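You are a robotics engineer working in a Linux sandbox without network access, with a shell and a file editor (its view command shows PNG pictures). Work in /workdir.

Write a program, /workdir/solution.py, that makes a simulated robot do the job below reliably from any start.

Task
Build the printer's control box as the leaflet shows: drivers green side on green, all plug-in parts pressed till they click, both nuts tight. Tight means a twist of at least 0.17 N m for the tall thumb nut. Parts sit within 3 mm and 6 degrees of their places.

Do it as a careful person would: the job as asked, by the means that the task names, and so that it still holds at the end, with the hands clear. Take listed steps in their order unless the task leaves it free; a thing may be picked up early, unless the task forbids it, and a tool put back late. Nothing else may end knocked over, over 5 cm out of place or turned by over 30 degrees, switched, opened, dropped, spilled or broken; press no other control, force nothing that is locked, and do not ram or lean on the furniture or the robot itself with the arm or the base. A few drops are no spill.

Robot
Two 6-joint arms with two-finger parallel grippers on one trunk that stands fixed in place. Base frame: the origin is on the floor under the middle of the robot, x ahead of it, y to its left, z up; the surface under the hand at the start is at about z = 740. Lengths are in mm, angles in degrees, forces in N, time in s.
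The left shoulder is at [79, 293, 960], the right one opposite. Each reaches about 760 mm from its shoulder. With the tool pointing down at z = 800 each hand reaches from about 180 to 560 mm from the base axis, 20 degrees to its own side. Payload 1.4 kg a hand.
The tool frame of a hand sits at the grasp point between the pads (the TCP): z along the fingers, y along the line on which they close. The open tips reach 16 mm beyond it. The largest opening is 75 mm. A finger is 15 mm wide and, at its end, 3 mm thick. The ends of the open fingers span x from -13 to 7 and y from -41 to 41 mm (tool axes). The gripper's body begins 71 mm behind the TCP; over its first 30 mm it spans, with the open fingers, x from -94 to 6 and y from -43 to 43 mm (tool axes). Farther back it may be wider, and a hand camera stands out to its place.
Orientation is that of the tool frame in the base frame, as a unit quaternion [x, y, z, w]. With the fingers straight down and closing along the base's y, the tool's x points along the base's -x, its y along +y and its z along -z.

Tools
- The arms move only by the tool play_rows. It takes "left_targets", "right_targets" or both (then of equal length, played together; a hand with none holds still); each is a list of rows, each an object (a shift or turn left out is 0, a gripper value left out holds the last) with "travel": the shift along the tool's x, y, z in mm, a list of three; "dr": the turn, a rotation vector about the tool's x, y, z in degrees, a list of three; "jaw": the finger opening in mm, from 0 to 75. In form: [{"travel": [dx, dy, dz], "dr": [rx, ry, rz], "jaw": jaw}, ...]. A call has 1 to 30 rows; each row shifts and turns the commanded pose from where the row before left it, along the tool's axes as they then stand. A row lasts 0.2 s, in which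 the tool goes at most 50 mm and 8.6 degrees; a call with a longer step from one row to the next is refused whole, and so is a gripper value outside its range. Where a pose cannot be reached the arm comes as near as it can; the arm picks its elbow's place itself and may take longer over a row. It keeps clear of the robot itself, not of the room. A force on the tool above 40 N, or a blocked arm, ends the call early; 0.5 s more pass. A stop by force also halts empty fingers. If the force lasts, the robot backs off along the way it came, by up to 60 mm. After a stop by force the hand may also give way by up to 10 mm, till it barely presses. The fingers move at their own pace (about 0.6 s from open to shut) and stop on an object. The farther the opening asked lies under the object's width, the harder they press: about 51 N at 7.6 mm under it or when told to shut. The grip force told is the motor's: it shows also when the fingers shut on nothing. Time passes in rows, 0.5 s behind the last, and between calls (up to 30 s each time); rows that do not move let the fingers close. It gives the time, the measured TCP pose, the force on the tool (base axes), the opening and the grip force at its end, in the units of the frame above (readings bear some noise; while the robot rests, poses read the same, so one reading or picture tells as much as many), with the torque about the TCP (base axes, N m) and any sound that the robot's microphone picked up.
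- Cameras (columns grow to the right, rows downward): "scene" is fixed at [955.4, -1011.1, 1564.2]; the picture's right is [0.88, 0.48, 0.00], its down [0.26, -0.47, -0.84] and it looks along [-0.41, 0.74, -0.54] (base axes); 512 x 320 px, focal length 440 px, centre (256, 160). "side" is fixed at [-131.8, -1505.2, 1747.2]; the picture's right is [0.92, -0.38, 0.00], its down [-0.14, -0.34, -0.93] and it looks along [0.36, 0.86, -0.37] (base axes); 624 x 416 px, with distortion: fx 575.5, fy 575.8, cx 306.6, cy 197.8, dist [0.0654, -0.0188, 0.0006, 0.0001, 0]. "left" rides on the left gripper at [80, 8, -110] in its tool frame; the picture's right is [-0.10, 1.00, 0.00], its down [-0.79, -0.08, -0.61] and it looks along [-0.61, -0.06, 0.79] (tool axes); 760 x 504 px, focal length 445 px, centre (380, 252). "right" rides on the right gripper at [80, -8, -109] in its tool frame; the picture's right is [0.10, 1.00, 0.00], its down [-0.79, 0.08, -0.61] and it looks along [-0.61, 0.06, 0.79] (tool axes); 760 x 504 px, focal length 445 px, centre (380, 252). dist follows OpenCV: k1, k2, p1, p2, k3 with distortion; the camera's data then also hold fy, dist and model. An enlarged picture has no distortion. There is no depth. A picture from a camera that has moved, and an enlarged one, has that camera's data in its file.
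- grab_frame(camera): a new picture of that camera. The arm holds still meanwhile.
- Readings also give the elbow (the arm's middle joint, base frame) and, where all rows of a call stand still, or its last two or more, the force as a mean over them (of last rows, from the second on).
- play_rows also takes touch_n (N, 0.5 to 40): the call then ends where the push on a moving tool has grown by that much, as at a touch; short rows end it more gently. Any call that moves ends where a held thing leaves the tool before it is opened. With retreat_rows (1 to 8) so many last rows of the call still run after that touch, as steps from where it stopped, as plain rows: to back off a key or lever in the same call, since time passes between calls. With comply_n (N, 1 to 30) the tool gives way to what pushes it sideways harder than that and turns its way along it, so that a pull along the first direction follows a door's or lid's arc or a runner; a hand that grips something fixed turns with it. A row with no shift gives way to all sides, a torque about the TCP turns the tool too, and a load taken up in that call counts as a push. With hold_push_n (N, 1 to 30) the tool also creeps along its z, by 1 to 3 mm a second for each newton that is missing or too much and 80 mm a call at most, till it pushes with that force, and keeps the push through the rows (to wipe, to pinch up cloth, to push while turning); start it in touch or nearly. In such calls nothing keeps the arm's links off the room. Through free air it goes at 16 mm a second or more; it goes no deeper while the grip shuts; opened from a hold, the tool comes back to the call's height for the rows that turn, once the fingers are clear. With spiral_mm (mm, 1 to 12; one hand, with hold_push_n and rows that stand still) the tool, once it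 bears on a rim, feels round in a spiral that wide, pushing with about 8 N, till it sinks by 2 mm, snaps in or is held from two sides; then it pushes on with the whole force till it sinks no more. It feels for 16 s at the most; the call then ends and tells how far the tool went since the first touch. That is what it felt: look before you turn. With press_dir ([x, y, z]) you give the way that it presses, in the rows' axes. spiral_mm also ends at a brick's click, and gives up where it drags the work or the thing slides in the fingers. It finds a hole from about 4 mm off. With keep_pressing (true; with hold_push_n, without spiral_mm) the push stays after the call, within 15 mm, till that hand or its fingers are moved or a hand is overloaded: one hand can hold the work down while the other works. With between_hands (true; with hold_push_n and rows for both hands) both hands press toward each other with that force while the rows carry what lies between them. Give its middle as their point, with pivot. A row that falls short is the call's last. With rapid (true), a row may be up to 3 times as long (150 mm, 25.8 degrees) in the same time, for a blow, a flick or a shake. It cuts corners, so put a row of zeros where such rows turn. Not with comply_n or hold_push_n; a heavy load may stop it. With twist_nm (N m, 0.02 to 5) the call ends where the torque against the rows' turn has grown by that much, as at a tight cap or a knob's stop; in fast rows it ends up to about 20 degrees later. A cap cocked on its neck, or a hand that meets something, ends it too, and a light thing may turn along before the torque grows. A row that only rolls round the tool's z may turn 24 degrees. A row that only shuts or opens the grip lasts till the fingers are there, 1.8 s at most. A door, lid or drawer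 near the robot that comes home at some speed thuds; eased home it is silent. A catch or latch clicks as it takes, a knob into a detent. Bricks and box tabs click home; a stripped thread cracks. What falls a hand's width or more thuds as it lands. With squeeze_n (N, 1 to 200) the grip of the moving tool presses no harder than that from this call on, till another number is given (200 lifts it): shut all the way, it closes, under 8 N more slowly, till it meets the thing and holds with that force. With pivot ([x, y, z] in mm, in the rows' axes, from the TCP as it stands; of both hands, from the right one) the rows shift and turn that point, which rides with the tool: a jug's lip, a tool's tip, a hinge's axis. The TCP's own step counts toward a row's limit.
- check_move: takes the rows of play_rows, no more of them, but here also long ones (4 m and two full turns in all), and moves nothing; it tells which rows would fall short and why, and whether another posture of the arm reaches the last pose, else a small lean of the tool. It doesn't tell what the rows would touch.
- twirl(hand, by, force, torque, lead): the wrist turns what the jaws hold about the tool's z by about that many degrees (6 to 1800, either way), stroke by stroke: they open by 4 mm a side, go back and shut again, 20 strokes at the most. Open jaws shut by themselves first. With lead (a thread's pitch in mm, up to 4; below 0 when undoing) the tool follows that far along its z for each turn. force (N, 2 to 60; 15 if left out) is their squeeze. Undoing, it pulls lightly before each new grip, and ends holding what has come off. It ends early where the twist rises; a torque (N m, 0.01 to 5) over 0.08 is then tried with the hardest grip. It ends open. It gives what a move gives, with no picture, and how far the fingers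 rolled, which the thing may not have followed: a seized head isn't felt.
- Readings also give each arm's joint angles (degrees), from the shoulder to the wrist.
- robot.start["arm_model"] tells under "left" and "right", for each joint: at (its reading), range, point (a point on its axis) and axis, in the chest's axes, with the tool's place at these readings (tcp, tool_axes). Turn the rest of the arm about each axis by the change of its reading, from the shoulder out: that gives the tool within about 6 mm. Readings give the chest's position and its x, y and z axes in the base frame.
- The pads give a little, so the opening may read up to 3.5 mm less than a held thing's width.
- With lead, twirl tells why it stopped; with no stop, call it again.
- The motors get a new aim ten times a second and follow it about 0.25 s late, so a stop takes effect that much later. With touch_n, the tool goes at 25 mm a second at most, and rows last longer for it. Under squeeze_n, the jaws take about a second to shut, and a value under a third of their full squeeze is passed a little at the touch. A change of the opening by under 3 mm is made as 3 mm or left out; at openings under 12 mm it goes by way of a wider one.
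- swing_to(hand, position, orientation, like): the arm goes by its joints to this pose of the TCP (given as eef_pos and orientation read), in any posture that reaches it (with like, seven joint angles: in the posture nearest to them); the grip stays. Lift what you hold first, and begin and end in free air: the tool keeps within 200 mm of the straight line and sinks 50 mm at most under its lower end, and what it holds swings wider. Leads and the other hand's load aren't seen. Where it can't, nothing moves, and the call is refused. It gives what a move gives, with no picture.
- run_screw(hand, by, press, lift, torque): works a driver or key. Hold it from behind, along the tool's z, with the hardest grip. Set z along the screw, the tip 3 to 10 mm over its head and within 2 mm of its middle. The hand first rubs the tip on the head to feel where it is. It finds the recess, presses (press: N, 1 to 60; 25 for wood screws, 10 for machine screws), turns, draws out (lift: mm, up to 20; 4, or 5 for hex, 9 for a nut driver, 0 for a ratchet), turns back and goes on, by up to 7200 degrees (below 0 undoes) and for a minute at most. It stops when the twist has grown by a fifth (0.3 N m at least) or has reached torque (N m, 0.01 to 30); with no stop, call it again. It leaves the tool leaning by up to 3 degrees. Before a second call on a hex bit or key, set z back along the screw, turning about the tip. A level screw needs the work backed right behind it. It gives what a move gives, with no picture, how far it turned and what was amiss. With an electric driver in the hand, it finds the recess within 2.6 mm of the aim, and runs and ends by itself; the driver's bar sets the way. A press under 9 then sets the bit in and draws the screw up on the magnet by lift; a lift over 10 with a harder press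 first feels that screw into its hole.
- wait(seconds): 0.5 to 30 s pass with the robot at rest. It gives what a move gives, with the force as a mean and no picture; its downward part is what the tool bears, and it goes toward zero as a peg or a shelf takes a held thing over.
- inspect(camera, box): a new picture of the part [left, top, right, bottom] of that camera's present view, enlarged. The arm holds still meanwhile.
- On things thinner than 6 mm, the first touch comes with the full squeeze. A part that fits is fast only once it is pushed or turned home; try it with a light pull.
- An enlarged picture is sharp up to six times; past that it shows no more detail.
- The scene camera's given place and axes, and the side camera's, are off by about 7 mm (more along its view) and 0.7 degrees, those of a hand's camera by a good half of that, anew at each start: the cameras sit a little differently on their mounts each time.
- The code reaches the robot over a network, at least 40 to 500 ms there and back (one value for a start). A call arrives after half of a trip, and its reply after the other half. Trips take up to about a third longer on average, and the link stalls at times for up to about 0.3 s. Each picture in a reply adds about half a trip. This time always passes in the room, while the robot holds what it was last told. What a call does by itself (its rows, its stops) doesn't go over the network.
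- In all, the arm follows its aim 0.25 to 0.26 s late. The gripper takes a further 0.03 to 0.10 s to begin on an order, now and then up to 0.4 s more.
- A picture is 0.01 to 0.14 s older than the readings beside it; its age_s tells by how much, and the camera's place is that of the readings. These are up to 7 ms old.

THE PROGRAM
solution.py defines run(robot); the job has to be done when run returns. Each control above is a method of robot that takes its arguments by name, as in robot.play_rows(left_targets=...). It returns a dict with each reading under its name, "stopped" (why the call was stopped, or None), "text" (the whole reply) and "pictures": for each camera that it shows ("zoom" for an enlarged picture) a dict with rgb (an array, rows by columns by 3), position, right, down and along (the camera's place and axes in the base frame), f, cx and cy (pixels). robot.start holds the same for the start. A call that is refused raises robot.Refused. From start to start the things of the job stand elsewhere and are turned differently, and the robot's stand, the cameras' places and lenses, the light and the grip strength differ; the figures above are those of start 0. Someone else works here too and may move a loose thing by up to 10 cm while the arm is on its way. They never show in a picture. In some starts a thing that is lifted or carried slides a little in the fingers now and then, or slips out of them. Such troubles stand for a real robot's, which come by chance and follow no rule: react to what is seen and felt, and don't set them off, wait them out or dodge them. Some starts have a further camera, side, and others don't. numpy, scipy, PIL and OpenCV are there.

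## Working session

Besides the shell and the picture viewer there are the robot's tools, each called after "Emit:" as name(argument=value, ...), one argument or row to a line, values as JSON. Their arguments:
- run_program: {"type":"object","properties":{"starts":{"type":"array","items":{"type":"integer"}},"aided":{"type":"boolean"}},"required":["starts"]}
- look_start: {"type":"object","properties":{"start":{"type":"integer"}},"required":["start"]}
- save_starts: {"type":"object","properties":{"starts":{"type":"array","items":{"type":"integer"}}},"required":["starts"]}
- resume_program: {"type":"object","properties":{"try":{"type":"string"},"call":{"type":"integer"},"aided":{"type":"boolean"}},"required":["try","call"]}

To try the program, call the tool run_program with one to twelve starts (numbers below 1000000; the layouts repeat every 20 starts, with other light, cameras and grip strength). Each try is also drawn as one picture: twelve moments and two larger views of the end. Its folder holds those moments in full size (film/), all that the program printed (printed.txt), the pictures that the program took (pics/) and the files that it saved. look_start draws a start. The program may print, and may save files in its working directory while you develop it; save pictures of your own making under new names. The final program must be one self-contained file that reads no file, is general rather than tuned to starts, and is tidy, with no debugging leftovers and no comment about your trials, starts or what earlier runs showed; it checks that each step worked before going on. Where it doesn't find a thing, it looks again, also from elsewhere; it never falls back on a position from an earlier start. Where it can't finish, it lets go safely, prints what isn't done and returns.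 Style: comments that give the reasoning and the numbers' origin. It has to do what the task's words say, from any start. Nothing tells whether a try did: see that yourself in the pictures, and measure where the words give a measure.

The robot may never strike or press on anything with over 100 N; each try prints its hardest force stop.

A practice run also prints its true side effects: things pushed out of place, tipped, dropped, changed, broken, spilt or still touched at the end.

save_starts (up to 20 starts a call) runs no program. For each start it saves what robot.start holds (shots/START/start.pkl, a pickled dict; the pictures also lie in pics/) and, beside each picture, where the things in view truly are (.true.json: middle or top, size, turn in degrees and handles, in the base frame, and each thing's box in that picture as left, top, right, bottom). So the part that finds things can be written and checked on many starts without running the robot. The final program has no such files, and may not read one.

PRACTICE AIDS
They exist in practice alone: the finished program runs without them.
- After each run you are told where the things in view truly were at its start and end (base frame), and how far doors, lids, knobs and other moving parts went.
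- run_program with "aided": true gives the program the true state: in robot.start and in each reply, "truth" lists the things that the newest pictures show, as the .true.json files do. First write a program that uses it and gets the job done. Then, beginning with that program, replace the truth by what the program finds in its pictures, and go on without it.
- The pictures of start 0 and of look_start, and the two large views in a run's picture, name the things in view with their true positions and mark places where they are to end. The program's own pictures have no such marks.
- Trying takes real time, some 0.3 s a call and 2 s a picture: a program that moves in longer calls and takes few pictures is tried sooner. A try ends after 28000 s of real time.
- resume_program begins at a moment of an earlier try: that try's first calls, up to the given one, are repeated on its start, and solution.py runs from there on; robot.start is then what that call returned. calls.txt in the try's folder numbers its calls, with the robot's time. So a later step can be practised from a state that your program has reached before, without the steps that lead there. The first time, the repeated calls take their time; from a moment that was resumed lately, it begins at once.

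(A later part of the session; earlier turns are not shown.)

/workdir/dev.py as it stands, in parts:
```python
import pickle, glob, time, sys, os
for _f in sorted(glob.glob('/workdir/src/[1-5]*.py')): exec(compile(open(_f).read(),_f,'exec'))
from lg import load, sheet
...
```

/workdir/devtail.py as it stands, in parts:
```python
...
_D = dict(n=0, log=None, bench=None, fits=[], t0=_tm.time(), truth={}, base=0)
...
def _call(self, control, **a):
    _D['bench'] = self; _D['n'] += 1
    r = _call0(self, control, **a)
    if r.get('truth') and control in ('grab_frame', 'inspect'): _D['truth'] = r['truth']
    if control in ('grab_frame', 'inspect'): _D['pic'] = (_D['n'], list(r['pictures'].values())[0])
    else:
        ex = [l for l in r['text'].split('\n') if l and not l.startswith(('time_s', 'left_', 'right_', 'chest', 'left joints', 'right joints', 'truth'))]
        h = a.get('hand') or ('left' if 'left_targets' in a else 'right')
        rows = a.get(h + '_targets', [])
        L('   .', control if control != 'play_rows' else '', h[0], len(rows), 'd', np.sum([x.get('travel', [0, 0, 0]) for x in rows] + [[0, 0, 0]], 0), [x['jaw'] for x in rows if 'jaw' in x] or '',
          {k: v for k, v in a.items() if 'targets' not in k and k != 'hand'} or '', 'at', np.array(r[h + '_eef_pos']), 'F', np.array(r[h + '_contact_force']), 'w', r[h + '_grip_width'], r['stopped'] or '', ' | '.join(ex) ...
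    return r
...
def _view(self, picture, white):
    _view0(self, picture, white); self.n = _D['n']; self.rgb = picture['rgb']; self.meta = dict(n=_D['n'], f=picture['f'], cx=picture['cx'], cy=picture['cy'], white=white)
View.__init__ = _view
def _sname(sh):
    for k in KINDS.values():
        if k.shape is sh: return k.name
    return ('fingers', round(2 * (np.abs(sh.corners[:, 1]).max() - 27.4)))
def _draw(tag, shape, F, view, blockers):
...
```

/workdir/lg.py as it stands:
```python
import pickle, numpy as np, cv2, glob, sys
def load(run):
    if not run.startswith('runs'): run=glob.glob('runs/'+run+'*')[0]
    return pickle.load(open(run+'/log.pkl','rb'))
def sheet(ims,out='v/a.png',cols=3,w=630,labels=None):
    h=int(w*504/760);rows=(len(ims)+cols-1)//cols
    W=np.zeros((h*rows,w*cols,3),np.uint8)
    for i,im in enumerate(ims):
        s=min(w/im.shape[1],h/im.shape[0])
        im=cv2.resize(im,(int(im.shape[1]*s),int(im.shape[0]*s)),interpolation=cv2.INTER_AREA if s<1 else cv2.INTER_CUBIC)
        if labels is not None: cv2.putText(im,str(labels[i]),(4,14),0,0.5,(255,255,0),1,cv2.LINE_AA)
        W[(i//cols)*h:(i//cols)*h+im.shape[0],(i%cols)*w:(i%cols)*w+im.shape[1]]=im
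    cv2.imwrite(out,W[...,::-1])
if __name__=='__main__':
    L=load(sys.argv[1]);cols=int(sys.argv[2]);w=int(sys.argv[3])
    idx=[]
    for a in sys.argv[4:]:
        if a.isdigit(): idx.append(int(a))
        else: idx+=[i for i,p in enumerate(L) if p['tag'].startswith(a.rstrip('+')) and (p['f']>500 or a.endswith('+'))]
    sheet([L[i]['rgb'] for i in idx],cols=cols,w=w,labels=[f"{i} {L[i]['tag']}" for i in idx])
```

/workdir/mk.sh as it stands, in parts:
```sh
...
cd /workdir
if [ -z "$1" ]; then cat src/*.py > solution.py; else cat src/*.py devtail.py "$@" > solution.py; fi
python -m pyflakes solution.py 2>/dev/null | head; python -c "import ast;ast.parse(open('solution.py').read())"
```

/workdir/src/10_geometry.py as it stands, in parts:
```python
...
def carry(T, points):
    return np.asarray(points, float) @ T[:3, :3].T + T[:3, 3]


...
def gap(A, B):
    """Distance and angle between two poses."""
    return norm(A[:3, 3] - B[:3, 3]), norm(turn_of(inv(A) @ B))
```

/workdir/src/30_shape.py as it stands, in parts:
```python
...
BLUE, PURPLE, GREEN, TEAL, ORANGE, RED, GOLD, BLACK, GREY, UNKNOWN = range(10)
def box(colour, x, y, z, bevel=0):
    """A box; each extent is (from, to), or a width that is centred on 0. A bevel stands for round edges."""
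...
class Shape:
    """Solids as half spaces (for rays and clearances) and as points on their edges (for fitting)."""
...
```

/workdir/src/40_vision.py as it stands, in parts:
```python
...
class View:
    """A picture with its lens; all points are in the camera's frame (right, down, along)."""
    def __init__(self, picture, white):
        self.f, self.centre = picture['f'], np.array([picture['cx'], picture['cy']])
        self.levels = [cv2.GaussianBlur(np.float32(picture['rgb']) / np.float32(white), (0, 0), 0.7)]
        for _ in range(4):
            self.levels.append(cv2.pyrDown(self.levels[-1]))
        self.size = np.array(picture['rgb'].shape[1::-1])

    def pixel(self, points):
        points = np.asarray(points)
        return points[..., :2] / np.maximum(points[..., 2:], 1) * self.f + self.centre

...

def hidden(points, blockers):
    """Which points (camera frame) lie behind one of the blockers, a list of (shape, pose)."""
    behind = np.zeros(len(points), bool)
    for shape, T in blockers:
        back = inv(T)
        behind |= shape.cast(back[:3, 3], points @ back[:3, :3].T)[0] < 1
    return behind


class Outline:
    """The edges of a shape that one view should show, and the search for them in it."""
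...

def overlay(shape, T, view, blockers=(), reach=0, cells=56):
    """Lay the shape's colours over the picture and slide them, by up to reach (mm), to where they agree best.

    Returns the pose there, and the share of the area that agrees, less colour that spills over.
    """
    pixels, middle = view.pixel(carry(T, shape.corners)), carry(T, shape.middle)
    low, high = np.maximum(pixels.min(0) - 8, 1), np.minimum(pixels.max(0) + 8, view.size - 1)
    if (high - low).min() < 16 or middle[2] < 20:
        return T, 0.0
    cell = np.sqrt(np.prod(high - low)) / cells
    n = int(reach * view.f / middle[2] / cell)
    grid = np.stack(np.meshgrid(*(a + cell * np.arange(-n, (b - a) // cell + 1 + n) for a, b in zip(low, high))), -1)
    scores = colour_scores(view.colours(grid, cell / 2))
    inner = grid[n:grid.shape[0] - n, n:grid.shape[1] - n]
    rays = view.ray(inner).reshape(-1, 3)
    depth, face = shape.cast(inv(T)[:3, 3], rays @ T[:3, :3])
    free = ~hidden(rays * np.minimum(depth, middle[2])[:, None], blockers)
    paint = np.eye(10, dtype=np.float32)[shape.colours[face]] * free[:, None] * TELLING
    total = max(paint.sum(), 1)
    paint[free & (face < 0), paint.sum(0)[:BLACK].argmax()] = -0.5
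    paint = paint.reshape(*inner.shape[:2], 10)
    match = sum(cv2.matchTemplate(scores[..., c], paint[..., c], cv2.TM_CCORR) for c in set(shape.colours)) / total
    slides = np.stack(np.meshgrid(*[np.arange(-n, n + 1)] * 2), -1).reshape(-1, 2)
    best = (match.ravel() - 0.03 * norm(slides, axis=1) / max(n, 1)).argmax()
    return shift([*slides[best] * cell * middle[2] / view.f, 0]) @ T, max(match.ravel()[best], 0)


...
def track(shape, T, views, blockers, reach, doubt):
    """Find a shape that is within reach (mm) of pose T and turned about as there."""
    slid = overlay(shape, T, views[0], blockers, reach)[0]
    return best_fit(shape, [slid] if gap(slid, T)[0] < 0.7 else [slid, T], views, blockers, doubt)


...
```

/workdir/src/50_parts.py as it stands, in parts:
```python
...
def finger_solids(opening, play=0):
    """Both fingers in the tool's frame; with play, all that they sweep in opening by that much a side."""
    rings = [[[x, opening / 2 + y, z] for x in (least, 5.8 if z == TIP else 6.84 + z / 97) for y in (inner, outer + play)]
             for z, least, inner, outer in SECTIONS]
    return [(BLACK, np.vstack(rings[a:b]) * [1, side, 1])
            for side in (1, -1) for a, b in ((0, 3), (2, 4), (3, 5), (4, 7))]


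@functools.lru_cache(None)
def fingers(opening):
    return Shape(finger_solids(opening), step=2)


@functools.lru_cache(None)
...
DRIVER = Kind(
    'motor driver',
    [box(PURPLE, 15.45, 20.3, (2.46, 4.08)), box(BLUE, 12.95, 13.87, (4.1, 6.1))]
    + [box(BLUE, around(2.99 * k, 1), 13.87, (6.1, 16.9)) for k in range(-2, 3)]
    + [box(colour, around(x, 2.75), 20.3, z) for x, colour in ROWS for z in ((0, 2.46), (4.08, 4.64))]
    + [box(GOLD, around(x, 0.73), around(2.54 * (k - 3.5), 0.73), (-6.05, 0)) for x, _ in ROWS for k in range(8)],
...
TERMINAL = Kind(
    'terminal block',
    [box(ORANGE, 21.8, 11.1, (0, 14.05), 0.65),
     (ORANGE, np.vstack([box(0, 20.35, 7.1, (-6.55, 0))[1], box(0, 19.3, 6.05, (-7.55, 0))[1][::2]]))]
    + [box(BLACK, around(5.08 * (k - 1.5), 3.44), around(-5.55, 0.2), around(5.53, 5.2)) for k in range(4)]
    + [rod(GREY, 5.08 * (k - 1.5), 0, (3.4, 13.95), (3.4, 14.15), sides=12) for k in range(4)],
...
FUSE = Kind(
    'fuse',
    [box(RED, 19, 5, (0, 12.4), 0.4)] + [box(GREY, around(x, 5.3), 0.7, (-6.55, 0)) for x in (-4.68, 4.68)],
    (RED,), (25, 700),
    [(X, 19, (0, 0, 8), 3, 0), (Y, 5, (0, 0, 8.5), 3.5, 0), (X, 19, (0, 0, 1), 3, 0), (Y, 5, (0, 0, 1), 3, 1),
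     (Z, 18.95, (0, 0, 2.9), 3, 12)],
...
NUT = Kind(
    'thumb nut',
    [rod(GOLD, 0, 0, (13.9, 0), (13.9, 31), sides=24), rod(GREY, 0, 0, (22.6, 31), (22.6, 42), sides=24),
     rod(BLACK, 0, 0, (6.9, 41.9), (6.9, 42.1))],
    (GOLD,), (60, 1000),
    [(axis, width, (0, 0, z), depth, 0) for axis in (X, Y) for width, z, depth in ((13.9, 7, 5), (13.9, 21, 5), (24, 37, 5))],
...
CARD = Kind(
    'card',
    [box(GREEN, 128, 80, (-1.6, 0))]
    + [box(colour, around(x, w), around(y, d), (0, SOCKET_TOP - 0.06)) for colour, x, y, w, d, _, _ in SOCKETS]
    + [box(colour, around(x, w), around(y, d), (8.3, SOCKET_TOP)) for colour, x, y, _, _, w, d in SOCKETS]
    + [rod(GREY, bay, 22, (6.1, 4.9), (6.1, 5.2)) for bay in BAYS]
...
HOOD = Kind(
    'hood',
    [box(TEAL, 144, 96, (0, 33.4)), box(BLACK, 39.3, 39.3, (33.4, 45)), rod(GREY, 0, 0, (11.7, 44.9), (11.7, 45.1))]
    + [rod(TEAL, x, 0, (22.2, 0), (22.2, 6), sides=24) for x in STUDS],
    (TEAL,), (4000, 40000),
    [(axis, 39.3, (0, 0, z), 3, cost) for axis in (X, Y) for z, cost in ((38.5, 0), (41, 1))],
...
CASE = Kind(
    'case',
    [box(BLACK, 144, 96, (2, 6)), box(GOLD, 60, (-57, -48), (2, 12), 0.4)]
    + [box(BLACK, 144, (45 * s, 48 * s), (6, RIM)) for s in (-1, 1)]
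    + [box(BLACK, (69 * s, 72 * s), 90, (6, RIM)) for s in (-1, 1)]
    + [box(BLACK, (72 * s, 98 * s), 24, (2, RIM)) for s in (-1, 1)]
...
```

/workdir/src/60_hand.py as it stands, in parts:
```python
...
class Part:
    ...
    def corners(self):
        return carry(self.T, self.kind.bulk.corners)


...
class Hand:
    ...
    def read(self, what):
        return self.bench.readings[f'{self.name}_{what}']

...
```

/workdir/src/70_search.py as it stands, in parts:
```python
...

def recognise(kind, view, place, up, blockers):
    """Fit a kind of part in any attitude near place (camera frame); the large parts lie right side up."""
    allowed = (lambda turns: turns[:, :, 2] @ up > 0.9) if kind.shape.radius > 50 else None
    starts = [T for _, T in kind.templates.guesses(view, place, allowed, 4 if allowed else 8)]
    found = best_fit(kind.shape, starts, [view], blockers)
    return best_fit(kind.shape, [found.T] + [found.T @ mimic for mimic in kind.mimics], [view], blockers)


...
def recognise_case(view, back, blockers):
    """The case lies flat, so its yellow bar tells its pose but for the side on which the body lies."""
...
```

Emit:
run_program(
  starts=[0,1,5,12],
  aided=true,
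)

```text
start 0: the program crashed; ended at 242 s after 111 calls; force stops 0; side effects: none; picture: runs/009_start0/film.png
truly, at the start (base frame, mm): controller case middle [560.0, 50.0, 754.0], turned -90.0 degrees; controller card middle [543.0, -188.0, 760.0], turned -13.0 degrees; fan hood middle [494.0, 377.0, 768.0], turned -105.0 degrees; motor driver middle [449.0, -290.0, 757.0], turned -75.0 degrees; motor driver middle [406.0, -347.0, 757.0], turned -7.0 degrees; motor driver middle [450.0, -318.0, 757.0], turned 61.0 degrees; motor driver middle [572.0, -282.0, 748.0], turned -150.0 degrees; flat fuse middle [362.0, -220.0, 749.0], turned -52.0 degrees; terminal block middle [401.0, -269.0, 757.0], turned -86.0 degrees; tall thumb nut middle [506.0, 180.0, 754.0], turned -73.0 degrees; tall thumb nut middle [353.0, 366.0, 756.0], turned 106.0 degrees; fan hood board middle [439.0, 330.0, 743.0], turned -90.0 degrees; circuit parts board middle [459.0, -235.0, 747.0], turned -86.0 degrees
truly, at the end (base frame, mm): controller case middle [560.0, 50.0, 754.0], turned -90.0 degrees; controller card middle [543.0, -188.0, 760.0], turned -13.0 degrees; fan hood middle [494.0, 377.0, 768.0], turned -105.0 degrees; motor driver middle [449.0, -290.0, 757.0], turned -75.0 degrees; motor driver middle [406.0, -347.0, 757.0], turned -7.0 degrees; motor driver middle [450.0, -318.0, 757.0], turned 61.0 degrees; motor driver middle [572.0, -282.0, 748.0], turned -150.0 degrees; flat fuse middle [362.0, -220.0, 749.0], turned -52.0 degrees; terminal block middle [401.0, -269.0, 757.0], turned -86.0 degrees; tall thumb nut middle [506.0, 180.0, 754.0], turned -73.0 degrees; tall thumb nut middle [353.0, 366.0, 756.0], turned 106.0 degrees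; circuit parts board middle [459.0, -235.0, 747.0], turned -86.0 degrees; fan hood board middle [439.0, 330.0, 743.0], turned -90.0 degrees; orange t-shirt middle [661.0, -522.0, 776.0], its own corners (two of the hem, then the upper outer ends) [[665.0, -601.0, 745.0], [657.0, -529.0, 745.0], [759.0, -473.0, 745.0], [584.0, -577.0, 745.0]], the middle of its top edge [683.0, -438.0, 749.0], 21% lying open; laundry bin middle [670.0, -525.0, 782.0], turned 0.0 degrees; control box leaflet middle [780.0, 43.0, 873.0], turned -78.0 degrees
Traceback (most recent call last):
  File "solution.py", line 1217, in run
    calibrate_on_card(bench)
    ~~~~~~~~~~~~~~~~~^^^^^^^
  File "solution.py", line 1109, in calibrate_on_card
    raise Trouble('the card could not be seen well enough to calibrate the arms')
<run_path>.Trouble: the card could not be seen well enough to calibrate the arms

start 1: the program ran to its end; ended at 159 s after 63 calls; force stops 0; side effects: none; picture: runs/009_start1/film.png
truly, at the start (base frame, mm): controller case middle [533.0, 95.0, 754.0], turned 83.0 degrees; controller card middle [558.0, -97.0, 759.0], turned -170.0 degrees; fan hood middle [476.0, 491.0, 768.0], turned 131.0 degrees; motor driver middle [416.0, -279.0, 754.0], turned -150.0 degrees; motor driver middle [432.0, -310.0, 754.0], turned 79.0 degrees; motor driver middle [500.0, -238.0, 758.0], turned -147.0 degrees; motor driver middle [416.0, -222.0, 754.0], turned -168.0 degrees; flat fuse middle [509.0, -336.0, 745.0], turned 12.0 degrees; terminal block middle [570.0, -310.0, 745.0], turned -15.0 degrees; tall thumb nut middle [469.0, 335.0, 756.0], turned -82.0 degrees; tall thumb nut middle [435.0, 254.0, 756.0], turned 26.0 degrees; fan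 hood board middle [438.0, 378.0, 743.0], turned -92.0 degrees; circuit parts board middle [460.0, -180.0, 747.0], turned -90.0 degrees; orange t-shirt middle [661.0, -472.0, 776.0], its own corners (two of the hem, then the upper outer ends) [[665.0, -551.0, 745.0], [657.0, -479.0, 745.0], [759.0, -423.0, 745.0], [584.0, -527.0, 745.0]], the middle of its top edge [683.0, -388.0, 749.0], 21% lying open; laundry bin middle [670.0, -475.0, 782.0], turned 0.0 degrees
truly, at the end (base frame, mm): controller case middle [533.0, 95.0, 754.0], turned 83.0 degrees; controller card middle [558.0, -97.0, 759.0], turned -170.0 degrees; fan hood middle [476.0, 491.0, 768.0], turned 131.0 degrees; motor driver middle [416.0, -279.0, 754.0], turned -150.0 degrees; motor driver middle [432.0, -310.0, 754.0], turned 79.0 degrees; motor driver middle [500.0, -238.0, 758.0], turned -147.0 degrees; motor driver middle [416.0, -222.0, 754.0], turned -168.0 degrees; flat fuse middle [509.0, -336.0, 745.0], turned 12.0 degrees; terminal block middle [570.0, -310.0, 745.0], turned -15.0 degrees; tall thumb nut middle [469.0, 335.0, 756.0], turned -82.0 degrees; tall thumb nut middle [435.0, 254.0, 756.0], turned 26.0 degrees; fan hood board middle [438.0, 378.0, 743.0], turned -92.0 degrees; circuit parts board middle [460.0, -180.0, 747.0], turned -90.0 degrees; control box leaflet middle [783.0, 163.0, 873.0], turned -78.0 degrees
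missing [] 63 158.0 213

start 5: the program ran to its end; ended at 269 s after 96 calls; force stops 0; side effects: none; picture: runs/009_start5/film.png
truly, at the start (base frame, mm): controller case middle [574.0, 154.0, 754.0], turned -162.0 degrees; controller card middle [611.0, -59.0, 760.0], turned -29.0 degrees; fan hood middle [519.0, 481.0, 768.0], turned -105.0 degrees; motor driver middle [420.0, -262.0, 751.0], turned -148.0 degrees; motor driver middle [449.0, -199.0, 757.0], turned 161.0 degrees; motor driver middle [481.0, -263.0, 757.0], turned -149.0 degrees; motor driver middle [610.0, -204.0, 758.0], turned 104.0 degrees; flat fuse middle [422.0, -8.0, 749.0], turned 121.0 degrees; terminal block middle [489.0, -133.0, 751.0], turned -166.0 degrees; tall thumb nut middle [560.0, 311.0, 756.0], turned 28.0 degrees; tall thumb nut middle [427.0, 286.0, 752.0], turned -7.0 degrees; fan hood board middle [499.0, 433.0, 743.0], turned -87.0 degrees; circuit parts board middle [525.0, -128.0, 747.0], turned -87.0 degrees
truly, at the end (base frame, mm): controller case middle [574.0, 154.0, 754.0], turned -162.0 degrees; controller card middle [611.0, -59.0, 760.0], turned -29.0 degrees; fan hood middle [519.0, 481.0, 768.0], turned -105.0 degrees; motor driver middle [420.0, -262.0, 751.0], turned -148.0 degrees; motor driver middle [449.0, -199.0, 757.0], turned 161.0 degrees; motor driver middle [481.0, -263.0, 757.0], turned -149.0 degrees; motor driver middle [610.0, -204.0, 758.0], turned 104.0 degrees; flat fuse middle [422.0, -8.0, 749.0], turned 121.0 degrees; terminal block middle [489.0, -133.0, 751.0], turned -166.0 degrees; tall thumb nut middle [560.0, 311.0, 756.0], turned 28.0 degrees; tall thumb nut middle [427.0, 286.0, 752.0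], turned -7.0 degrees; fan hood board middle [499.0, 433.0, 743.0], turned -87.0 degrees; control box leaflet middle [841.0, 270.0, 873.0], turned -85.0 degrees
missing ['motor driver'] 96 268.1 310

start 12: the program ran to its end; ended at 188 s after 84 calls; force stops 0; side effects: none; picture: runs/009_start12/film.png
truly, at the start (base frame, mm): controller case middle [370.0, 44.0, 754.0], turned 140.0 degrees; controller card middle [399.0, -205.0, 759.0], turned 71.0 degrees; fan hood middle [240.0, 397.0, 768.0], turned 54.0 degrees; motor driver middle [259.0, -317.0, 754.0], turned -139.0 degrees; motor driver middle [205.0, -243.0, 750.0], turned -179.0 degrees; motor driver middle [348.0, -340.0, 758.0], turned 90.0 degrees; motor driver middle [293.0, -308.0, 755.0], turned -170.0 degrees; flat fuse middle [268.0, -372.0, 749.0], turned -128.0 degrees; terminal block middle [283.0, -260.0, 751.0], turned 130.0 degrees; tall thumb nut middle [363.0, 177.0, 754.0], turned -108.0 degrees; tall thumb nut middle [374.0, 273.0, 756.0], turned -167.0 degrees; circuit parts board middle [310.0, -230.0, 747.0], turned -90.0 degrees; fan hood board middle [314.0, 334.0, 743.0], turned -93.0 degrees; control box leaflet middle [651.0, 83.0, 873.0], turned -83.0 degrees
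truly, at the end (base frame, mm): controller case middle [370.0, 44.0, 754.0], turned 140.0 degrees; controller card middle [399.0, -205.0, 759.0], turned 71.0 degrees; fan hood middle [240.0, 397.0, 768.0], turned 54.0 degrees; motor driver middle [259.0, -317.0, 754.0], turned -139.0 degrees; motor driver middle [205.0, -243.0, 750.0], turned -179.0 degrees; motor driver middle [348.0, -340.0, 758.0], turned 90.0 degrees; motor driver middle [293.0, -308.0, 755.0], turned -170.0 degrees; flat fuse middle [268.0, -372.0, 749.0], turned -128.0 degrees; terminal block middle [283.0, -260.0, 751.0], turned 130.0 degrees; tall thumb nut middle [363.0, 177.0, 754.0], turned -108.0 degrees; tall thumb nut middle [374.0, 273.0, 756.0], turned -167.0 degrees; fan hood board middle [314.0, 334.0, 743.0], turned -93.0 degrees; circuit parts board middle [310.0, -230.0, 747.0], turned -90.0 degrees
missing [] 84 187.4 262
```

```bash
cd /workdir && for s in 0 1 5; do echo == $s; grep -v '^ *[0-9]* *[0-9]*    \.' runs/009_start$s/log.txt | sed 's/array//g' | cut -c1-190 | awk '!/identify . card OK/ || NR<5' ; done
```

```text
== 0
   4      5 identify l card OK [ 497.8 -137.   766. ] q0.57 a0.91 n604 low -21 vs truth [-14.5  16.6 -18.4] yaw -16/-13 tilt 12/9
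   7     13 identify l card OK [ 535.9 -163.5  766. ] q0.64 a0.94 n653 low -7 vs truth [ 6.1 16.4 -5. ] yaw -14/-13 tilt 11/9
  10     20 identify l card OK [ 536.9 -138.5  766. ] q0.62 a0.93 n667 low -12 vs truth [ -8.4  14.5 -11.8] yaw -15/-13 tilt 11/9
  19     37 identify l card OK [ 526.4 -167.8  766. ] q0.65 a0.84 n656 low -13 vs truth [ -3.6   3.2 -12.7] yaw -15/-13 tilt 10/9
== 1
   3      3 identify l card OK [526.2 -92.9 766. ] q0.61 a0.93 n559 low -0 vs truth [-0.7  0.  -0.7] yaw -171/-170 tilt 8/8
   6     10 identify l card OK [ 538.8 -101.4  766. ] q0.59 a0.95 n600 low 3 vs truth [1.3 1.9 3.2] yaw -171/-170 tilt 8/8
  13     26 identify l card OK [547.3 -57.4 766. ] q0.49 a0.84 n651 low -2 vs truth [ 0.2 -1.6 -2.6] yaw -171/-170 tilt 8/8
  16     33 identify l card OK [549.6 -60.2 766. ] q0.50 a0.83 n659 low -1 vs truth [ 0.5 -2.8 -1.3] yaw -171/-170 tilt 8/8
  37     90 calibrate [1.  0.9 1.3 0.9 2.2 4.3 2.4 1.6] [(([-0.6,  0.5, -0. , -0.8, -1. ,  0.5]), ([-2.6,  2.4,  0.3])), (([-0.7,  0.1, -1.5,  0.4, -0.4, -2.6]), ([-8.3,  1.1, -1.4]))]
  37     90 mount [ 0.7 -0.4  1.8] [ 0.1 -0.  -0.1] white [101.5 100.7  97.7]
  37     90 mount [ 6.9 -3.2 -1.9] [0.  0.1 0.1] white [102.3 100.2  97.5]
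  41    102 identify l case BAD [458.  329.8 766. ] q0.08 a0.36 n613 low 0 vs truth [-69.  120.7   1.6] yaw -158/83 tilt 0/0
  42    102 identify l case BAD [433.2 263.5 766. ] q0.08 a0.33 n627 low 0 vs truth [-70.7 120.3   1.6] yaw -161/83 tilt 0/0
  44    102 identify l hood BAD [442.1 511.  766. ] q0.30 a0.78 n394 low -12 vs truth [-22.4  11.6  15.1] yaw -138/131 tilt 21/0
  45    102 identify l terminal block OK [237.9 220.3 751.2] q0.24 a0.74 n169 low 1 vs truth [-330.5  532.9    8.3] yaw 72/-15 tilt 76/90
  46    102 identify l fuse OK [546.8 640.1 750.4] q0.45 a0.92 n83 low 1 vs truth [ 32.1 979.4   6.3] yaw -28/12 tilt 38/107
  47    102 identify l thumb nut OK [468.8 331.1 753.9] q0.57 a0.94 n217 low 2 vs truth [ 2.7  3.  -4.3] yaw -0/-82 tilt 81/81
  48    102 identify l thumb nut OK [443.1 262.4 753.9] q0.45 a0.97 n218 low -6 vs truth [  7.6   2.2 -11.5] yaw -56/26 tilt 82/81
  52    126 identify r case OK [560.2  69.  766. ] q0.52 a0.76 n505 low -2 vs truth [-4.6 -0.1 -0.5] yaw 83/83 tilt 0/0
  53    126 identify r motor driver OK [ 495.6 -239.3  751.4] q0.58 a0.95 n667 low 3 vs truth [-0.3  1.4 -7.6] yaw -143/-147 tilt 96/96
  54    126 identify r motor driver OK [ 410.2 -281.   751.4] q0.55 a0.89 n715 low 0 vs truth [-1.2  0.3 -6.3] yaw -148/-150 tilt 96/96
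  55    126 identify r motor driver OK [ 409.8 -222.4  751.4] q0.55 a0.93 n702 low 1 vs truth [-1.7  0.8 -5.5] yaw -165/-168 tilt 96/96
  56    126 identify r motor driver OK [ 430.3 -305.5  751.4] q0.54 a0.91 n731 low 0 vs truth [-1.2  0.8 -5.9] yaw 80/79 tilt 95/96
  63    158 identify l hood OK [468.  496.9 766. ] q0.56 a0.79 n564 low -1 vs truth [-1.   3.9 -4.9] yaw 131/131 tilt 1/0
  63    158 == checkpoint 63 surveyed
== 5
   4      8 identify l card OK [582.8 -58.6 766. ] q0.62 a0.93 n627 low -6 vs truth [-6.4 -6.9 -4.2] yaw -29/-29 tilt 10/9
   7     15 identify l card OK [600.4 -61.2 766. ] q0.58 a0.92 n656 low 1 vs truth [-0.7 -5.9  1. ] yaw -29/-29 tilt 9/9
  10     23 identify l card OK [603.  -36.1 766. ] q0.58 a0.92 n608 low 7 vs truth [ 1.2 -6.9  5.3] yaw -29/-29 tilt 7/9
  15     35 identify l card OK [584.1 -57.1 766. ] q0.60 a0.92 n604 low 1 vs truth [-0.5 -9.5  1.4] yaw -30/-29 tilt 9/9
  39     98 calibrate [1.5 1.6 0.5 1.4 1.3 1.7 2.6 1.4] [(([0.2, 0.4, 0.1, 0.4, 0.7, 1.2]), ([2.3, 0.2, 2.2])), (([-0.1, -0.1, -0.1, -1.2,  1.7, -2.4]), ([-6.6,  4.5,  0.1]))]
  39     98 mount [0.4 1.  0.4] [-0. -0. -0.] white [ 98.2 100.  101.7]
  39     98 mount [ 0.6 -1.5  4.6] [ 0.  -0.   0.2] white [ 98.6 100.4 101.1]
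  43    108 identify l case OK [548.1 220.5 766. ] q0.43 a0.83 n297 low -1 vs truth [-4.3  4.5  0.6] yaw -162/-162 tilt 0/0
  44    108 identify l hood OK [509.8 490.5 766. ] q0.56 a0.84 n501 low 1 vs truth [ 0.2  2.3 -3.4] yaw -104/-105 tilt 1/0
  45    108 identify l motor driver BAD [ 610.4 -207.3  751.4] q0.02 a0.00 n0 low -2 vs truth [ 1.3 -2.1 -7.9] yaw 142/104 tilt 82/96
  46    108 identify l terminal block OK [ 486.6 -125.6  751.2] q0.57 a0.87 n251 low -4 vs truth [ 3.4 -6.1 -9.3] yaw 14/-166 tilt 90/90
  47    108 identify l fuse OK [421.3   2.7 750.4] q0.56 a0.88 n119 low 5 vs truth [-1.2  5.6 -1.4] yaw -60/121 tilt 91/90
  48    108 identify l thumb nut OK [556.2 317.8 753.9] q0.37 a0.96 n248 low -4 vs truth [ 4.3 -1.1 -9.3] yaw -105/28 tilt 83/81
  49    108 identify l thumb nut OK [424.2 294.6 753.9] q0.47 a0.88 n223 low -9 vs truth [ 2.5 -1.4 -8.5] yaw -5/-7 tilt 92/90
  54    129 identify r motor driver OK [ 607.2 -202.8  751.4] q0.54 a0.84 n676 low 5 vs truth [-3.2 -3.2 -5. ] yaw 100/104 tilt 97/96
  55    129 identify r motor driver OK [ 415.9 -268.2  751.4] q0.52 a0.86 n680 low -1 vs truth [-3.4 -5.1 -0. ] yaw -148/-148 tilt 179/180
  56    129 identify r motor driver OK [ 478.6 -267.8  751.4] q0.56 a0.83 n683 low 4 vs truth [-3.2 -4.4 -1.1] yaw -149/-149 tilt 179/180
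  57    129 identify r motor driver BAD [ 447.3 -202.9  751.4] q0.21 a0.74 n565 low -8 vs truth [  0.7   0.7 -10.4] yaw 163/161 tilt 149/180
  66    168 identify r motor driver BAD [ 447.2 -204.8  751.4] q0.22 a0.62 n696 low 3 vs truth [-2.7 -3.8 -2.7] yaw 161/161 tilt 179/180
  96    268 == checkpoint 96 surveyed
```

```bash
cd /workdir && cat > sh.py <<'EOF'
"""sh.py run cols width items...: items are call numbers (fit overlay if any, else the picture); pN = plain picture; a-b = range of fits"""
import sys,glob,cv2,numpy as np
from lg import sheet
run=glob.glob('/workdir/runs/'+sys.argv[1])[0];ims=[];lab=[]
def add(f,l=''): ims.append(cv2.imread(f)[...,::-1].copy());lab.append(l)
for a in sys.argv[4:]:
    if '-' in a:
        lo,hi=map(int,a.split('-'))
        for f in sorted(glob.glob(run+'/fits/*.jpg')):
            if lo<=int(f.split('/')[-1][:4])<=hi: add(f)
        continue
    n=int(a.lstrip('p'));fs=[] if a[0]=='p' else sorted(glob.glob(run+'/fits/%04d_*.jpg'%n))
    for f in fs: add(f)
    if not fs:
        for f in glob.glob(run+'/pics/%03d_*.png'%n)[:1]: add(f,n)
sheet(ims,'/workdir/v/a.png',int(sys.argv[2]),int(sys.argv[3]),lab)
EOF
grep -v '^ *[0-9]* *[0-9]*    \.' runs/009_start0/log.txt | cut -c1-60 | tr '\n' ';' | sed 's/identify//g; s/  */ /g'; echo; head -12 runs/009_start0/calls.txt | cut -c1-150; python sh.py 009_start0 4 400 22 24 26 28 30 32 34 36
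```

```text
 4 5 l card OK [ 497.8 -137. 766. ] q0.57 ; 7 13 l card OK [ 535.9 -163.5 766. ] q0.64 ; 10 20 l card OK [ 536.9 -138.5 766. ] q0.62 ; 19 37 l card OK [ 526.4 -167.8 766. ] q0.65 ; 23 49 r card OK [ 549.3 -198. 766. ] q0.45 ; 26 56 r card OK [ 519.2 -172. 766. ] q0.64 ; 29 63 r card OK [ 519.1 -183. 766. ] q0.57 ; 34 74 r card OK [ 533.3 -174.1 766. ] q0.59 ; 37 80 r card OK [ 529.8 -190.5 766. ] q0.60 ; 40 87 r card OK [ 509. -171.4 766. ] q0.60 ; 44 97 l card OK [ 544.5 -125.4 766. ] q0.60 ; 47 102 l card OK [ 520.3 -141.2 766. ] q0.63 ; 56 120 l card OK [ 530.8 -165.5 766. ] q0.63 ; 60 132 r card OK [ 546.1 -208.5 766. ] q0.45 ; 63 138 r card OK [ 534.6 -177. 766. ] q0.62 ; 66 145 r card OK [ 527.4 -194.5 766. ] q0.55 ; 71 156 r card OK [ 540.6 -173.3 766. ] q0.54 ; 74 160 r card OK [ 543.4 -183.8 766. ] q0.57 ; 77 167 r card OK [ 509. -171.4 766. ] q0.61 ; 81 177 l card OK [ 545.4 -125.4 766. ] q0.45 ; 84 183 l card OK [ 519.7 -140.7 766. ] q0.62 ; 93 200 l card OK [ 529.8 -166. 766. ] q0.64 ; 97 212 r card OK [ 545.7 -208.9 766. ] q0.45 ; 100 218 r card OK [ 534. -176.9 766. ] q0.62 ; 103 225 r card OK [ 527. -195.8 766. ] q0.56 ; 108 236 r card OK [ 541.4 -171.2 766. ] q0.55 ; 111 242 r card OK [ 543.7 -184.8 766. ] q0.57 ;
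1 1.8 s play_rows
2 5.1 s play_rows
3 5.2 s grab_frame
4 5.5 s inspect
5 12.8 s play_rows
6 12.9 s grab_frame
7 13.2 s inspect
8 19.6 s play_rows
9 19.7 s grab_frame
10 20.1 s inspect
11 24.2 s play_rows
12 24.4 s grab_frame
```

View /workdir/v/a.png

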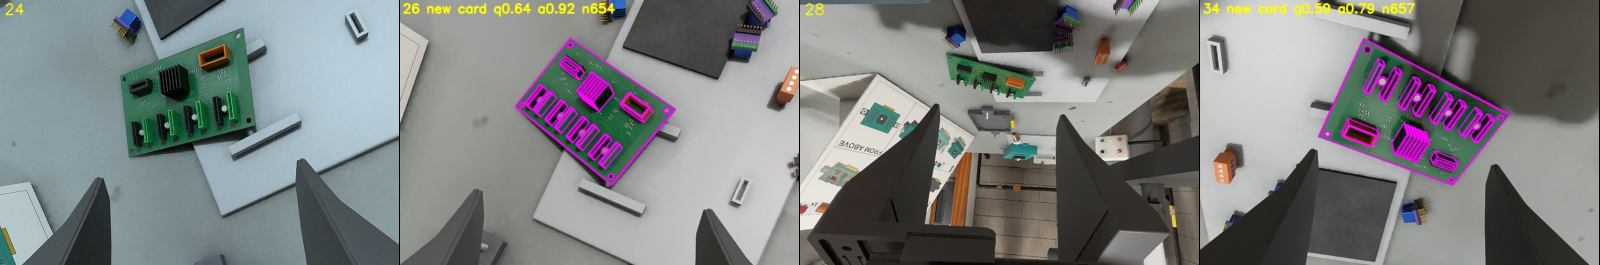

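```bash
cd /workdir && ls runs/009_start0/pics | head -20 | tr '\n' ' '; python - <<'EOF'
import glob,cv2
from lg import sheet
fs=[glob.glob(f'runs/009_start{s}/fits/{n:04d}_*')[0] for s,n in ((1,44),(1,45),(1,46),(1,52),(5,43),(5,46),(5,57),(5,66),(5,48))]
sheet([cv2.imread(f)[...,::-1] for f in fs],cols=3,w=520)
EOF
```

```text
000_left.json 000_left.png 000_right.json 000_right.png 000_scene.json 000_scene.png 000_side.json 000_side.png 004_left.json 004_left.png 005_zoom.json 005_zoom.png 008_left.json 008_left.png 009_zoom.json 009_zoom.png 012_left.json 012_left.png 013_zoom.json 013_zoom.png 
```

View /workdir/v/a.png

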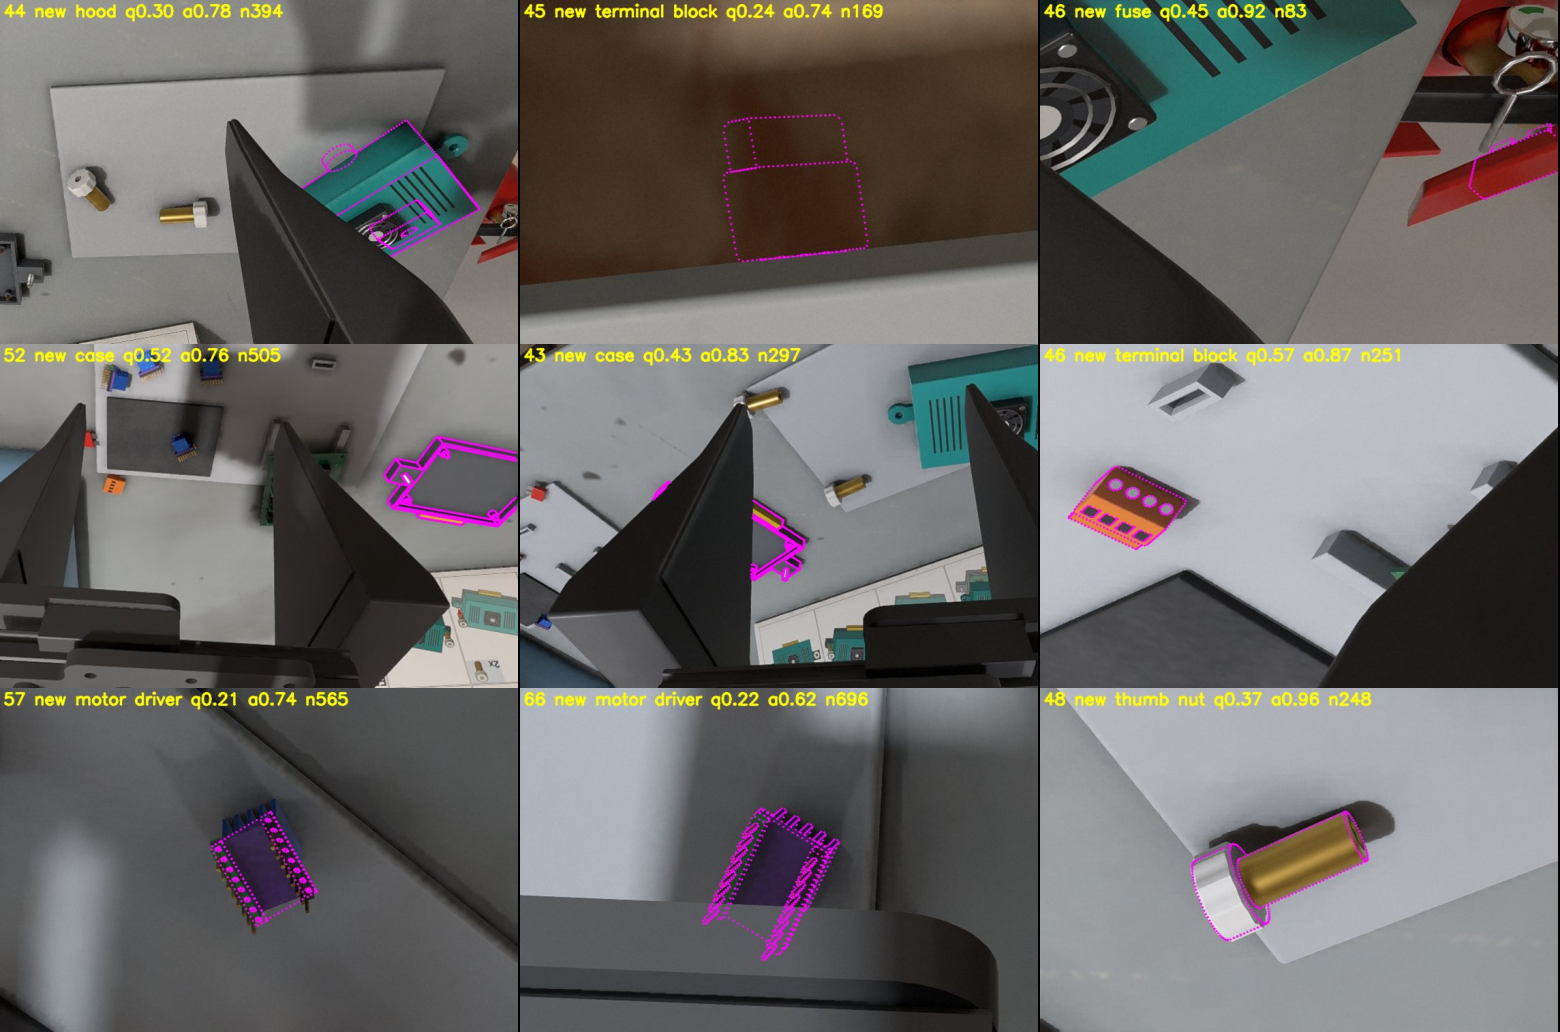

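```bash
cd /workdir && cat > off.py <<'EOF'
"""Offline access to the fits that a run made."""
from dev import *
import json
KINDS = {k.name: k for k in (DRIVER, TERMINAL, FUSE, NUT, CARD, HOOD, CASE)}
def shape_of(n): return KINDS[n].shape if isinstance(n,str) else fingers(n[1])
def records(run):
    run=glob.glob('/workdir/runs/'+run)[0];out=[]
    with open(run+'/fits.pkl','rb') as f:
        while True:
            try: fn,r=pickle.load(f)
            except EOFError: break
            r.update(fn=fn,run=run,n=r['views'][0]['n']);out.append(r)
    return out
_idx={}
def picture(run,m):
    if run not in _idx:
        _idx[run]=[(json.load(open(f)),f[:-5]+'.png') for f in sorted(glob.glob(run+'/pics/*.json')) if 'true' not in f and '/000_' not in f]
    if 'k' in m: f=_idx[run][m['k']][1]
    else:
        calls=[int(l.split()[0]) for l in open(run+'/calls.txt') if 'grab' in l or 'inspect' in l];f=_idx[run][calls.index(m['n'])][1]
    return dict(rgb=cv2.imread(f)[...,::-1].copy(),f=m['f'],cx=m['cx'],cy=m['cy'])
def views(r):
    vs=[]
    for m in r['views']:
        p=picture(r['run'],m);v=View(p,m['white']);v.rgb=p['rgb'];vs.append(v)
    return vs
def blockers(r): return [(shape_of(n),P) for n,P in r['blockers']]
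def redo(r):
    vs=views(r);k=KINDS[r['shape']]
    if r['fn']=='track': F=track(k.shape,r['T'],vs,blockers(r),r['reach'],r['doubt'])
    elif r['fn']=='recognise': F=recognise(k,vs[0],r['place'],r['up'],blockers(r))
    else: F=recognise_case(vs[0],r['back'],blockers(r))
    return F,vs
def show(r,F,vs,bl=None):
    im=np.uint8(np.clip(vs[0].levels[0],0,255));o=Outline(KINDS[r['shape']].shape,F.T,vs[0],blockers(r),3000)
    for u in vs[0].pixel(carry(F.T,o.points)): cv2.circle(im,(int((u[0]-.5)*16),int((u[1]-.5)*16)),18,(255,0,255),-1,cv2.LINE_AA,4)
    cv2.putText(im,'%d q%.2f a%.2f'%(r['n'],F.quality,F.agreement),(5,24),0,.8,(255,255,0),2,cv2.LINE_AA);return im
EOF
sed -i "s#src/\[1-5\]\*.py#src/[1-9]*.py#" dev.py
grep identify runs/009_start12/log.txt | grep -v card | cut -c1-150
python - <<'EOF'
from off import *
R=records('009_start1');r=R[3];v=View(picture(r['run'],dict(n=40,f=445.3,cx=380,cy=252)),(1,1,1));im=picture(r['run'],dict(n=40,f=445.3,cx=380,cy=252))['rgb']
P=records('009_start1')[-1]['blockers'][0][1]
body=Shape([box(BLACK,(-94,10),150,(-100,-71))]+finger_solids(75),2)
o=Outline(body,P,v,(),5000)
for u in v.pixel(carry(P,o.points)): cv2.circle(im,(int(u[0]),int(u[1])),1,(255,0,255),-1)
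im2=picture('runs/009_start5',dict(n=53,f=445.3,cx=380,cy=252))['rgb']
sheet([im,im2],cols=2,w=760)
EOF
```

```text
  51    124 identify l case OK [384.3 107.2 766. ] q0.44 a0.66 n463 low -1 vs truth [-10.2   6.6   0.8] yaw 139/140 tilt 0/0
  52    124 identify l terminal block BAD [426.9 595.2 751.2] q0.08 a0.17 n241 low -5 vs truth [143.6 852.3  -1.5] yaw 38/130 tilt 57/90
  53    124 identify l thumb nut OK [363.8 274.4 753.9] q0.53 a0.92 n180 low 2 vs truth [-3.5  0.5 -3.7] yaw -65/-167 tilt 81/81
  54    124 identify l thumb nut BAD [418.8 623.1 753.9] q0.15 a0.69 n160 low -8 vs truth [ 40.2 341.6  -7.1] yaw -42/-167 tilt 58/81
  55    124 identify l thumb nut BAD [349.5 172.2 753.9] q0.49 a0.96 n220 low -12 vs truth [ -3.9  -6.8 -12.7] yaw 155/-108 tilt 70/70
  56    124 identify l thumb nut BAD [553.7 220.  753.9] q0.15 a0.74 n183 low -9 vs truth [173.8 -52.2 -10. ] yaw 65/-167 tilt 65/81
  59    137 identify l motor driver OK [ 343.6 -345.8  751.4] q0.50 a0.82 n623 low 6 vs truth [-4.1 -0.8 -4.1] yaw 82/90 tilt 96/96
  60    137 identify l motor driver OK [ 249.8 -319.7  751.4] q0.55 a0.82 n598 low 3 vs truth [-3.8  0.9 -2.8] yaw -133/-139 tilt 96/96
  61    137 identify l motor driver OK [ 287.1 -314.4  751.4] q0.55 a0.83 n606 low 3 vs truth [-3.8  0.  -2.8] yaw -168/-170 tilt 98/98
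  62    137 identify l terminal block OK [ 279.1 -257.2  751.2] q0.60 a0.87 n247 low 1 vs truth [-3.1 -2.1 -3.8] yaw -51/130 tilt 90/90
  63    137 identify l fuse OK [ 260.5 -363.   750.4] q0.57 a0.80 n112 low 3 vs truth [-5.  -0.5 -3.6] yaw 51/-128 tilt 90/90
  64    137 identify l thumb nut BAD [563.2 230.6 753.9] q0.14 a0.80 n185 low -5 vs truth [189.6  62.4  -1.5] yaw -69/-108 tilt 57/70
  65    137 identify l thumb nut BAD [609.4  12.8 753.9] q0.16 a0.51 n57 low -2 vs truth [ 256.6 -154.5    4.6] yaw -89/-108 tilt 37/70
  66    137 identify l thumb nut BAD [577.9 125.6 753.9] q0.17 a0.78 n173 low -12 vs truth [211.6 -46.7  -8.2] yaw 90/-108 tilt 54/70
  67    137 identify l thumb nut OK [614.1 -97.3 753.9] q0.26 a0.40 n191 low -7 vs truth [ 266.3 -277.1    0.9] yaw -8/-108 tilt 32/70
  72    159 identify r motor driver BAD [ 359.7 -340.9  751.4] q0.16 a0.36 n647 low -4 vs truth [ 5.5 -1.5 -7.3] yaw 11/90 tilt 33/96
  78    176 identify l hood OK [237.3 402.1 766. ] q0.62 a0.92 n427 low 5 vs truth [-2.3  1.7  0.5] yaw 53/54 tilt 1/0
  84    187 identify r motor driver OK [ 264.1 -331.9  751.4] q0.58 a0.92 n640 low 4 vs truth [ 3.7 -6.3 -1.9] yaw -144/-139 tilt 97/96
```

View /workdir/v/a.png

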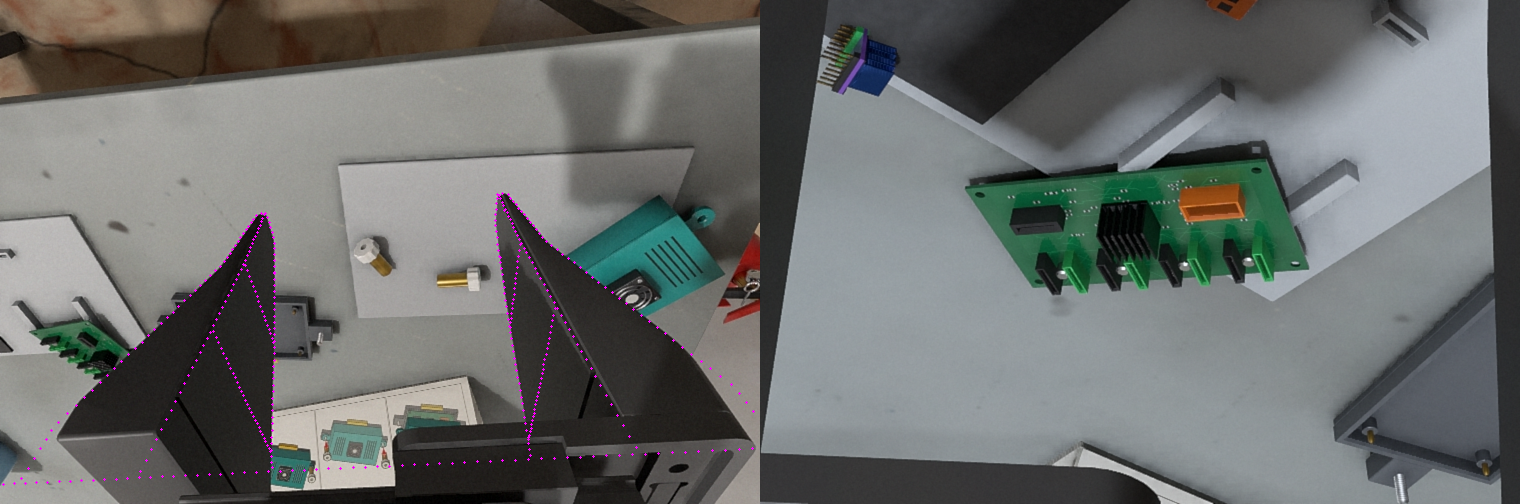

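```bash
cd /workdir && python - <<'EOF'
s=open('src/40_vision.py').read()
s=s.replace("""        self.levels = [cv2.GaussianBlur(np.float32(picture['rgb']) / np.float32(white), (0, 0), 0.7)]
""","""        rgb = np.float32(picture['rgb']) / np.float32(white)
        # An enlarged picture may lie all in shade; brighten it.
        gain = np.clip(170 / np.percentile(rgb[::8, ::8].max(2), 85), 1, 2.2)
        self.levels = [cv2.GaussianBlur(rgb * np.float32(gain), (0, 0), 0.7)]
""")
s=s.replace("""    low, high = np.maximum(pixels.min(0) - 8, 1), np.minimum(pixels.max(0) + 8, view.size - 1)
""","""    margin = 0.15 * np.ptp(pixels, axis=0).max()
    low, high = np.maximum(pixels.min(0) - margin, 1), np.minimum(pixels.max(0) + margin, view.size - 1)
""").replace("cells=56","cells=64")
open('src/40_vision.py','w').write(s)
s=open('src/50_parts.py').read()
s=s.replace("""def fingers(opening):
    return Shape(finger_solids(opening), step=2)
""","""def fingers(opening):
    \"\"\"The fingers and their rail, as the cameras see them.\"\"\"
    return Shape(finger_solids(opening) + [box(BLACK, (-94, 16), 150, (-100, -64))], step=2)
""")
open('src/50_parts.py','w').write(s)
s=open('devtail.py').read()
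s=s.replace("_D['pic'] = (_D['n'], list(r['pictures'].values())[0])","_D['k'] = _D.get('k', -1) + 1").replace("dict(n=_D['n'], f=picture","dict(n=_D['n'], k=_D['k'], f=picture")
s=s.replace("round(2 * (np.abs(sh.corners[:, 1]).max() - 27.4))","round(2 * (np.abs(sh.corners[:, 1]).min() + .2))")
open('devtail.py','w').write(s)
EOF
cat > /tmp/o1.py <<'EOF'
import sys;sys.path.insert(0,'/workdir')
from off import *
ims=[]
for st in (1,5,12):
    R=records(f'009_start{st}')
    files=sorted(f for f in glob.glob(R[0]['run']+'/pics/*_zoom.json'))
    for i,r in enumerate(R):
        allf=[f for f in sorted(glob.glob(r['run']+'/pics/*.json')) if 'true' not in f and '/000_' not in f]
        r['views'][0]['k']=allf.index(files[i])
        if r['shape']=='card':continue
        t=time.time();F,vs=redo(r);d=gap(F.T,r['out'])
        print(st,r['n'],r['shape'][:8],'q %.2f>%.2f a %.2f>%.2f'%(r['q'],F.quality,r['a'],F.agreement),'d %.0f %.0f'%d,'t%.1f'%(time.time()-t))
        if (st,r['n']) in((5,57),(5,66),(1,46),(12,72),(12,67),(12,51)):ims.append(show(r,F,vs))
sheet(ims,cols=3,w=520)
EOF
export OMP_NUM_THREADS=1; python /tmp/o1.py | paste - - | column -t
```

```text
bash: column: command not found
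```

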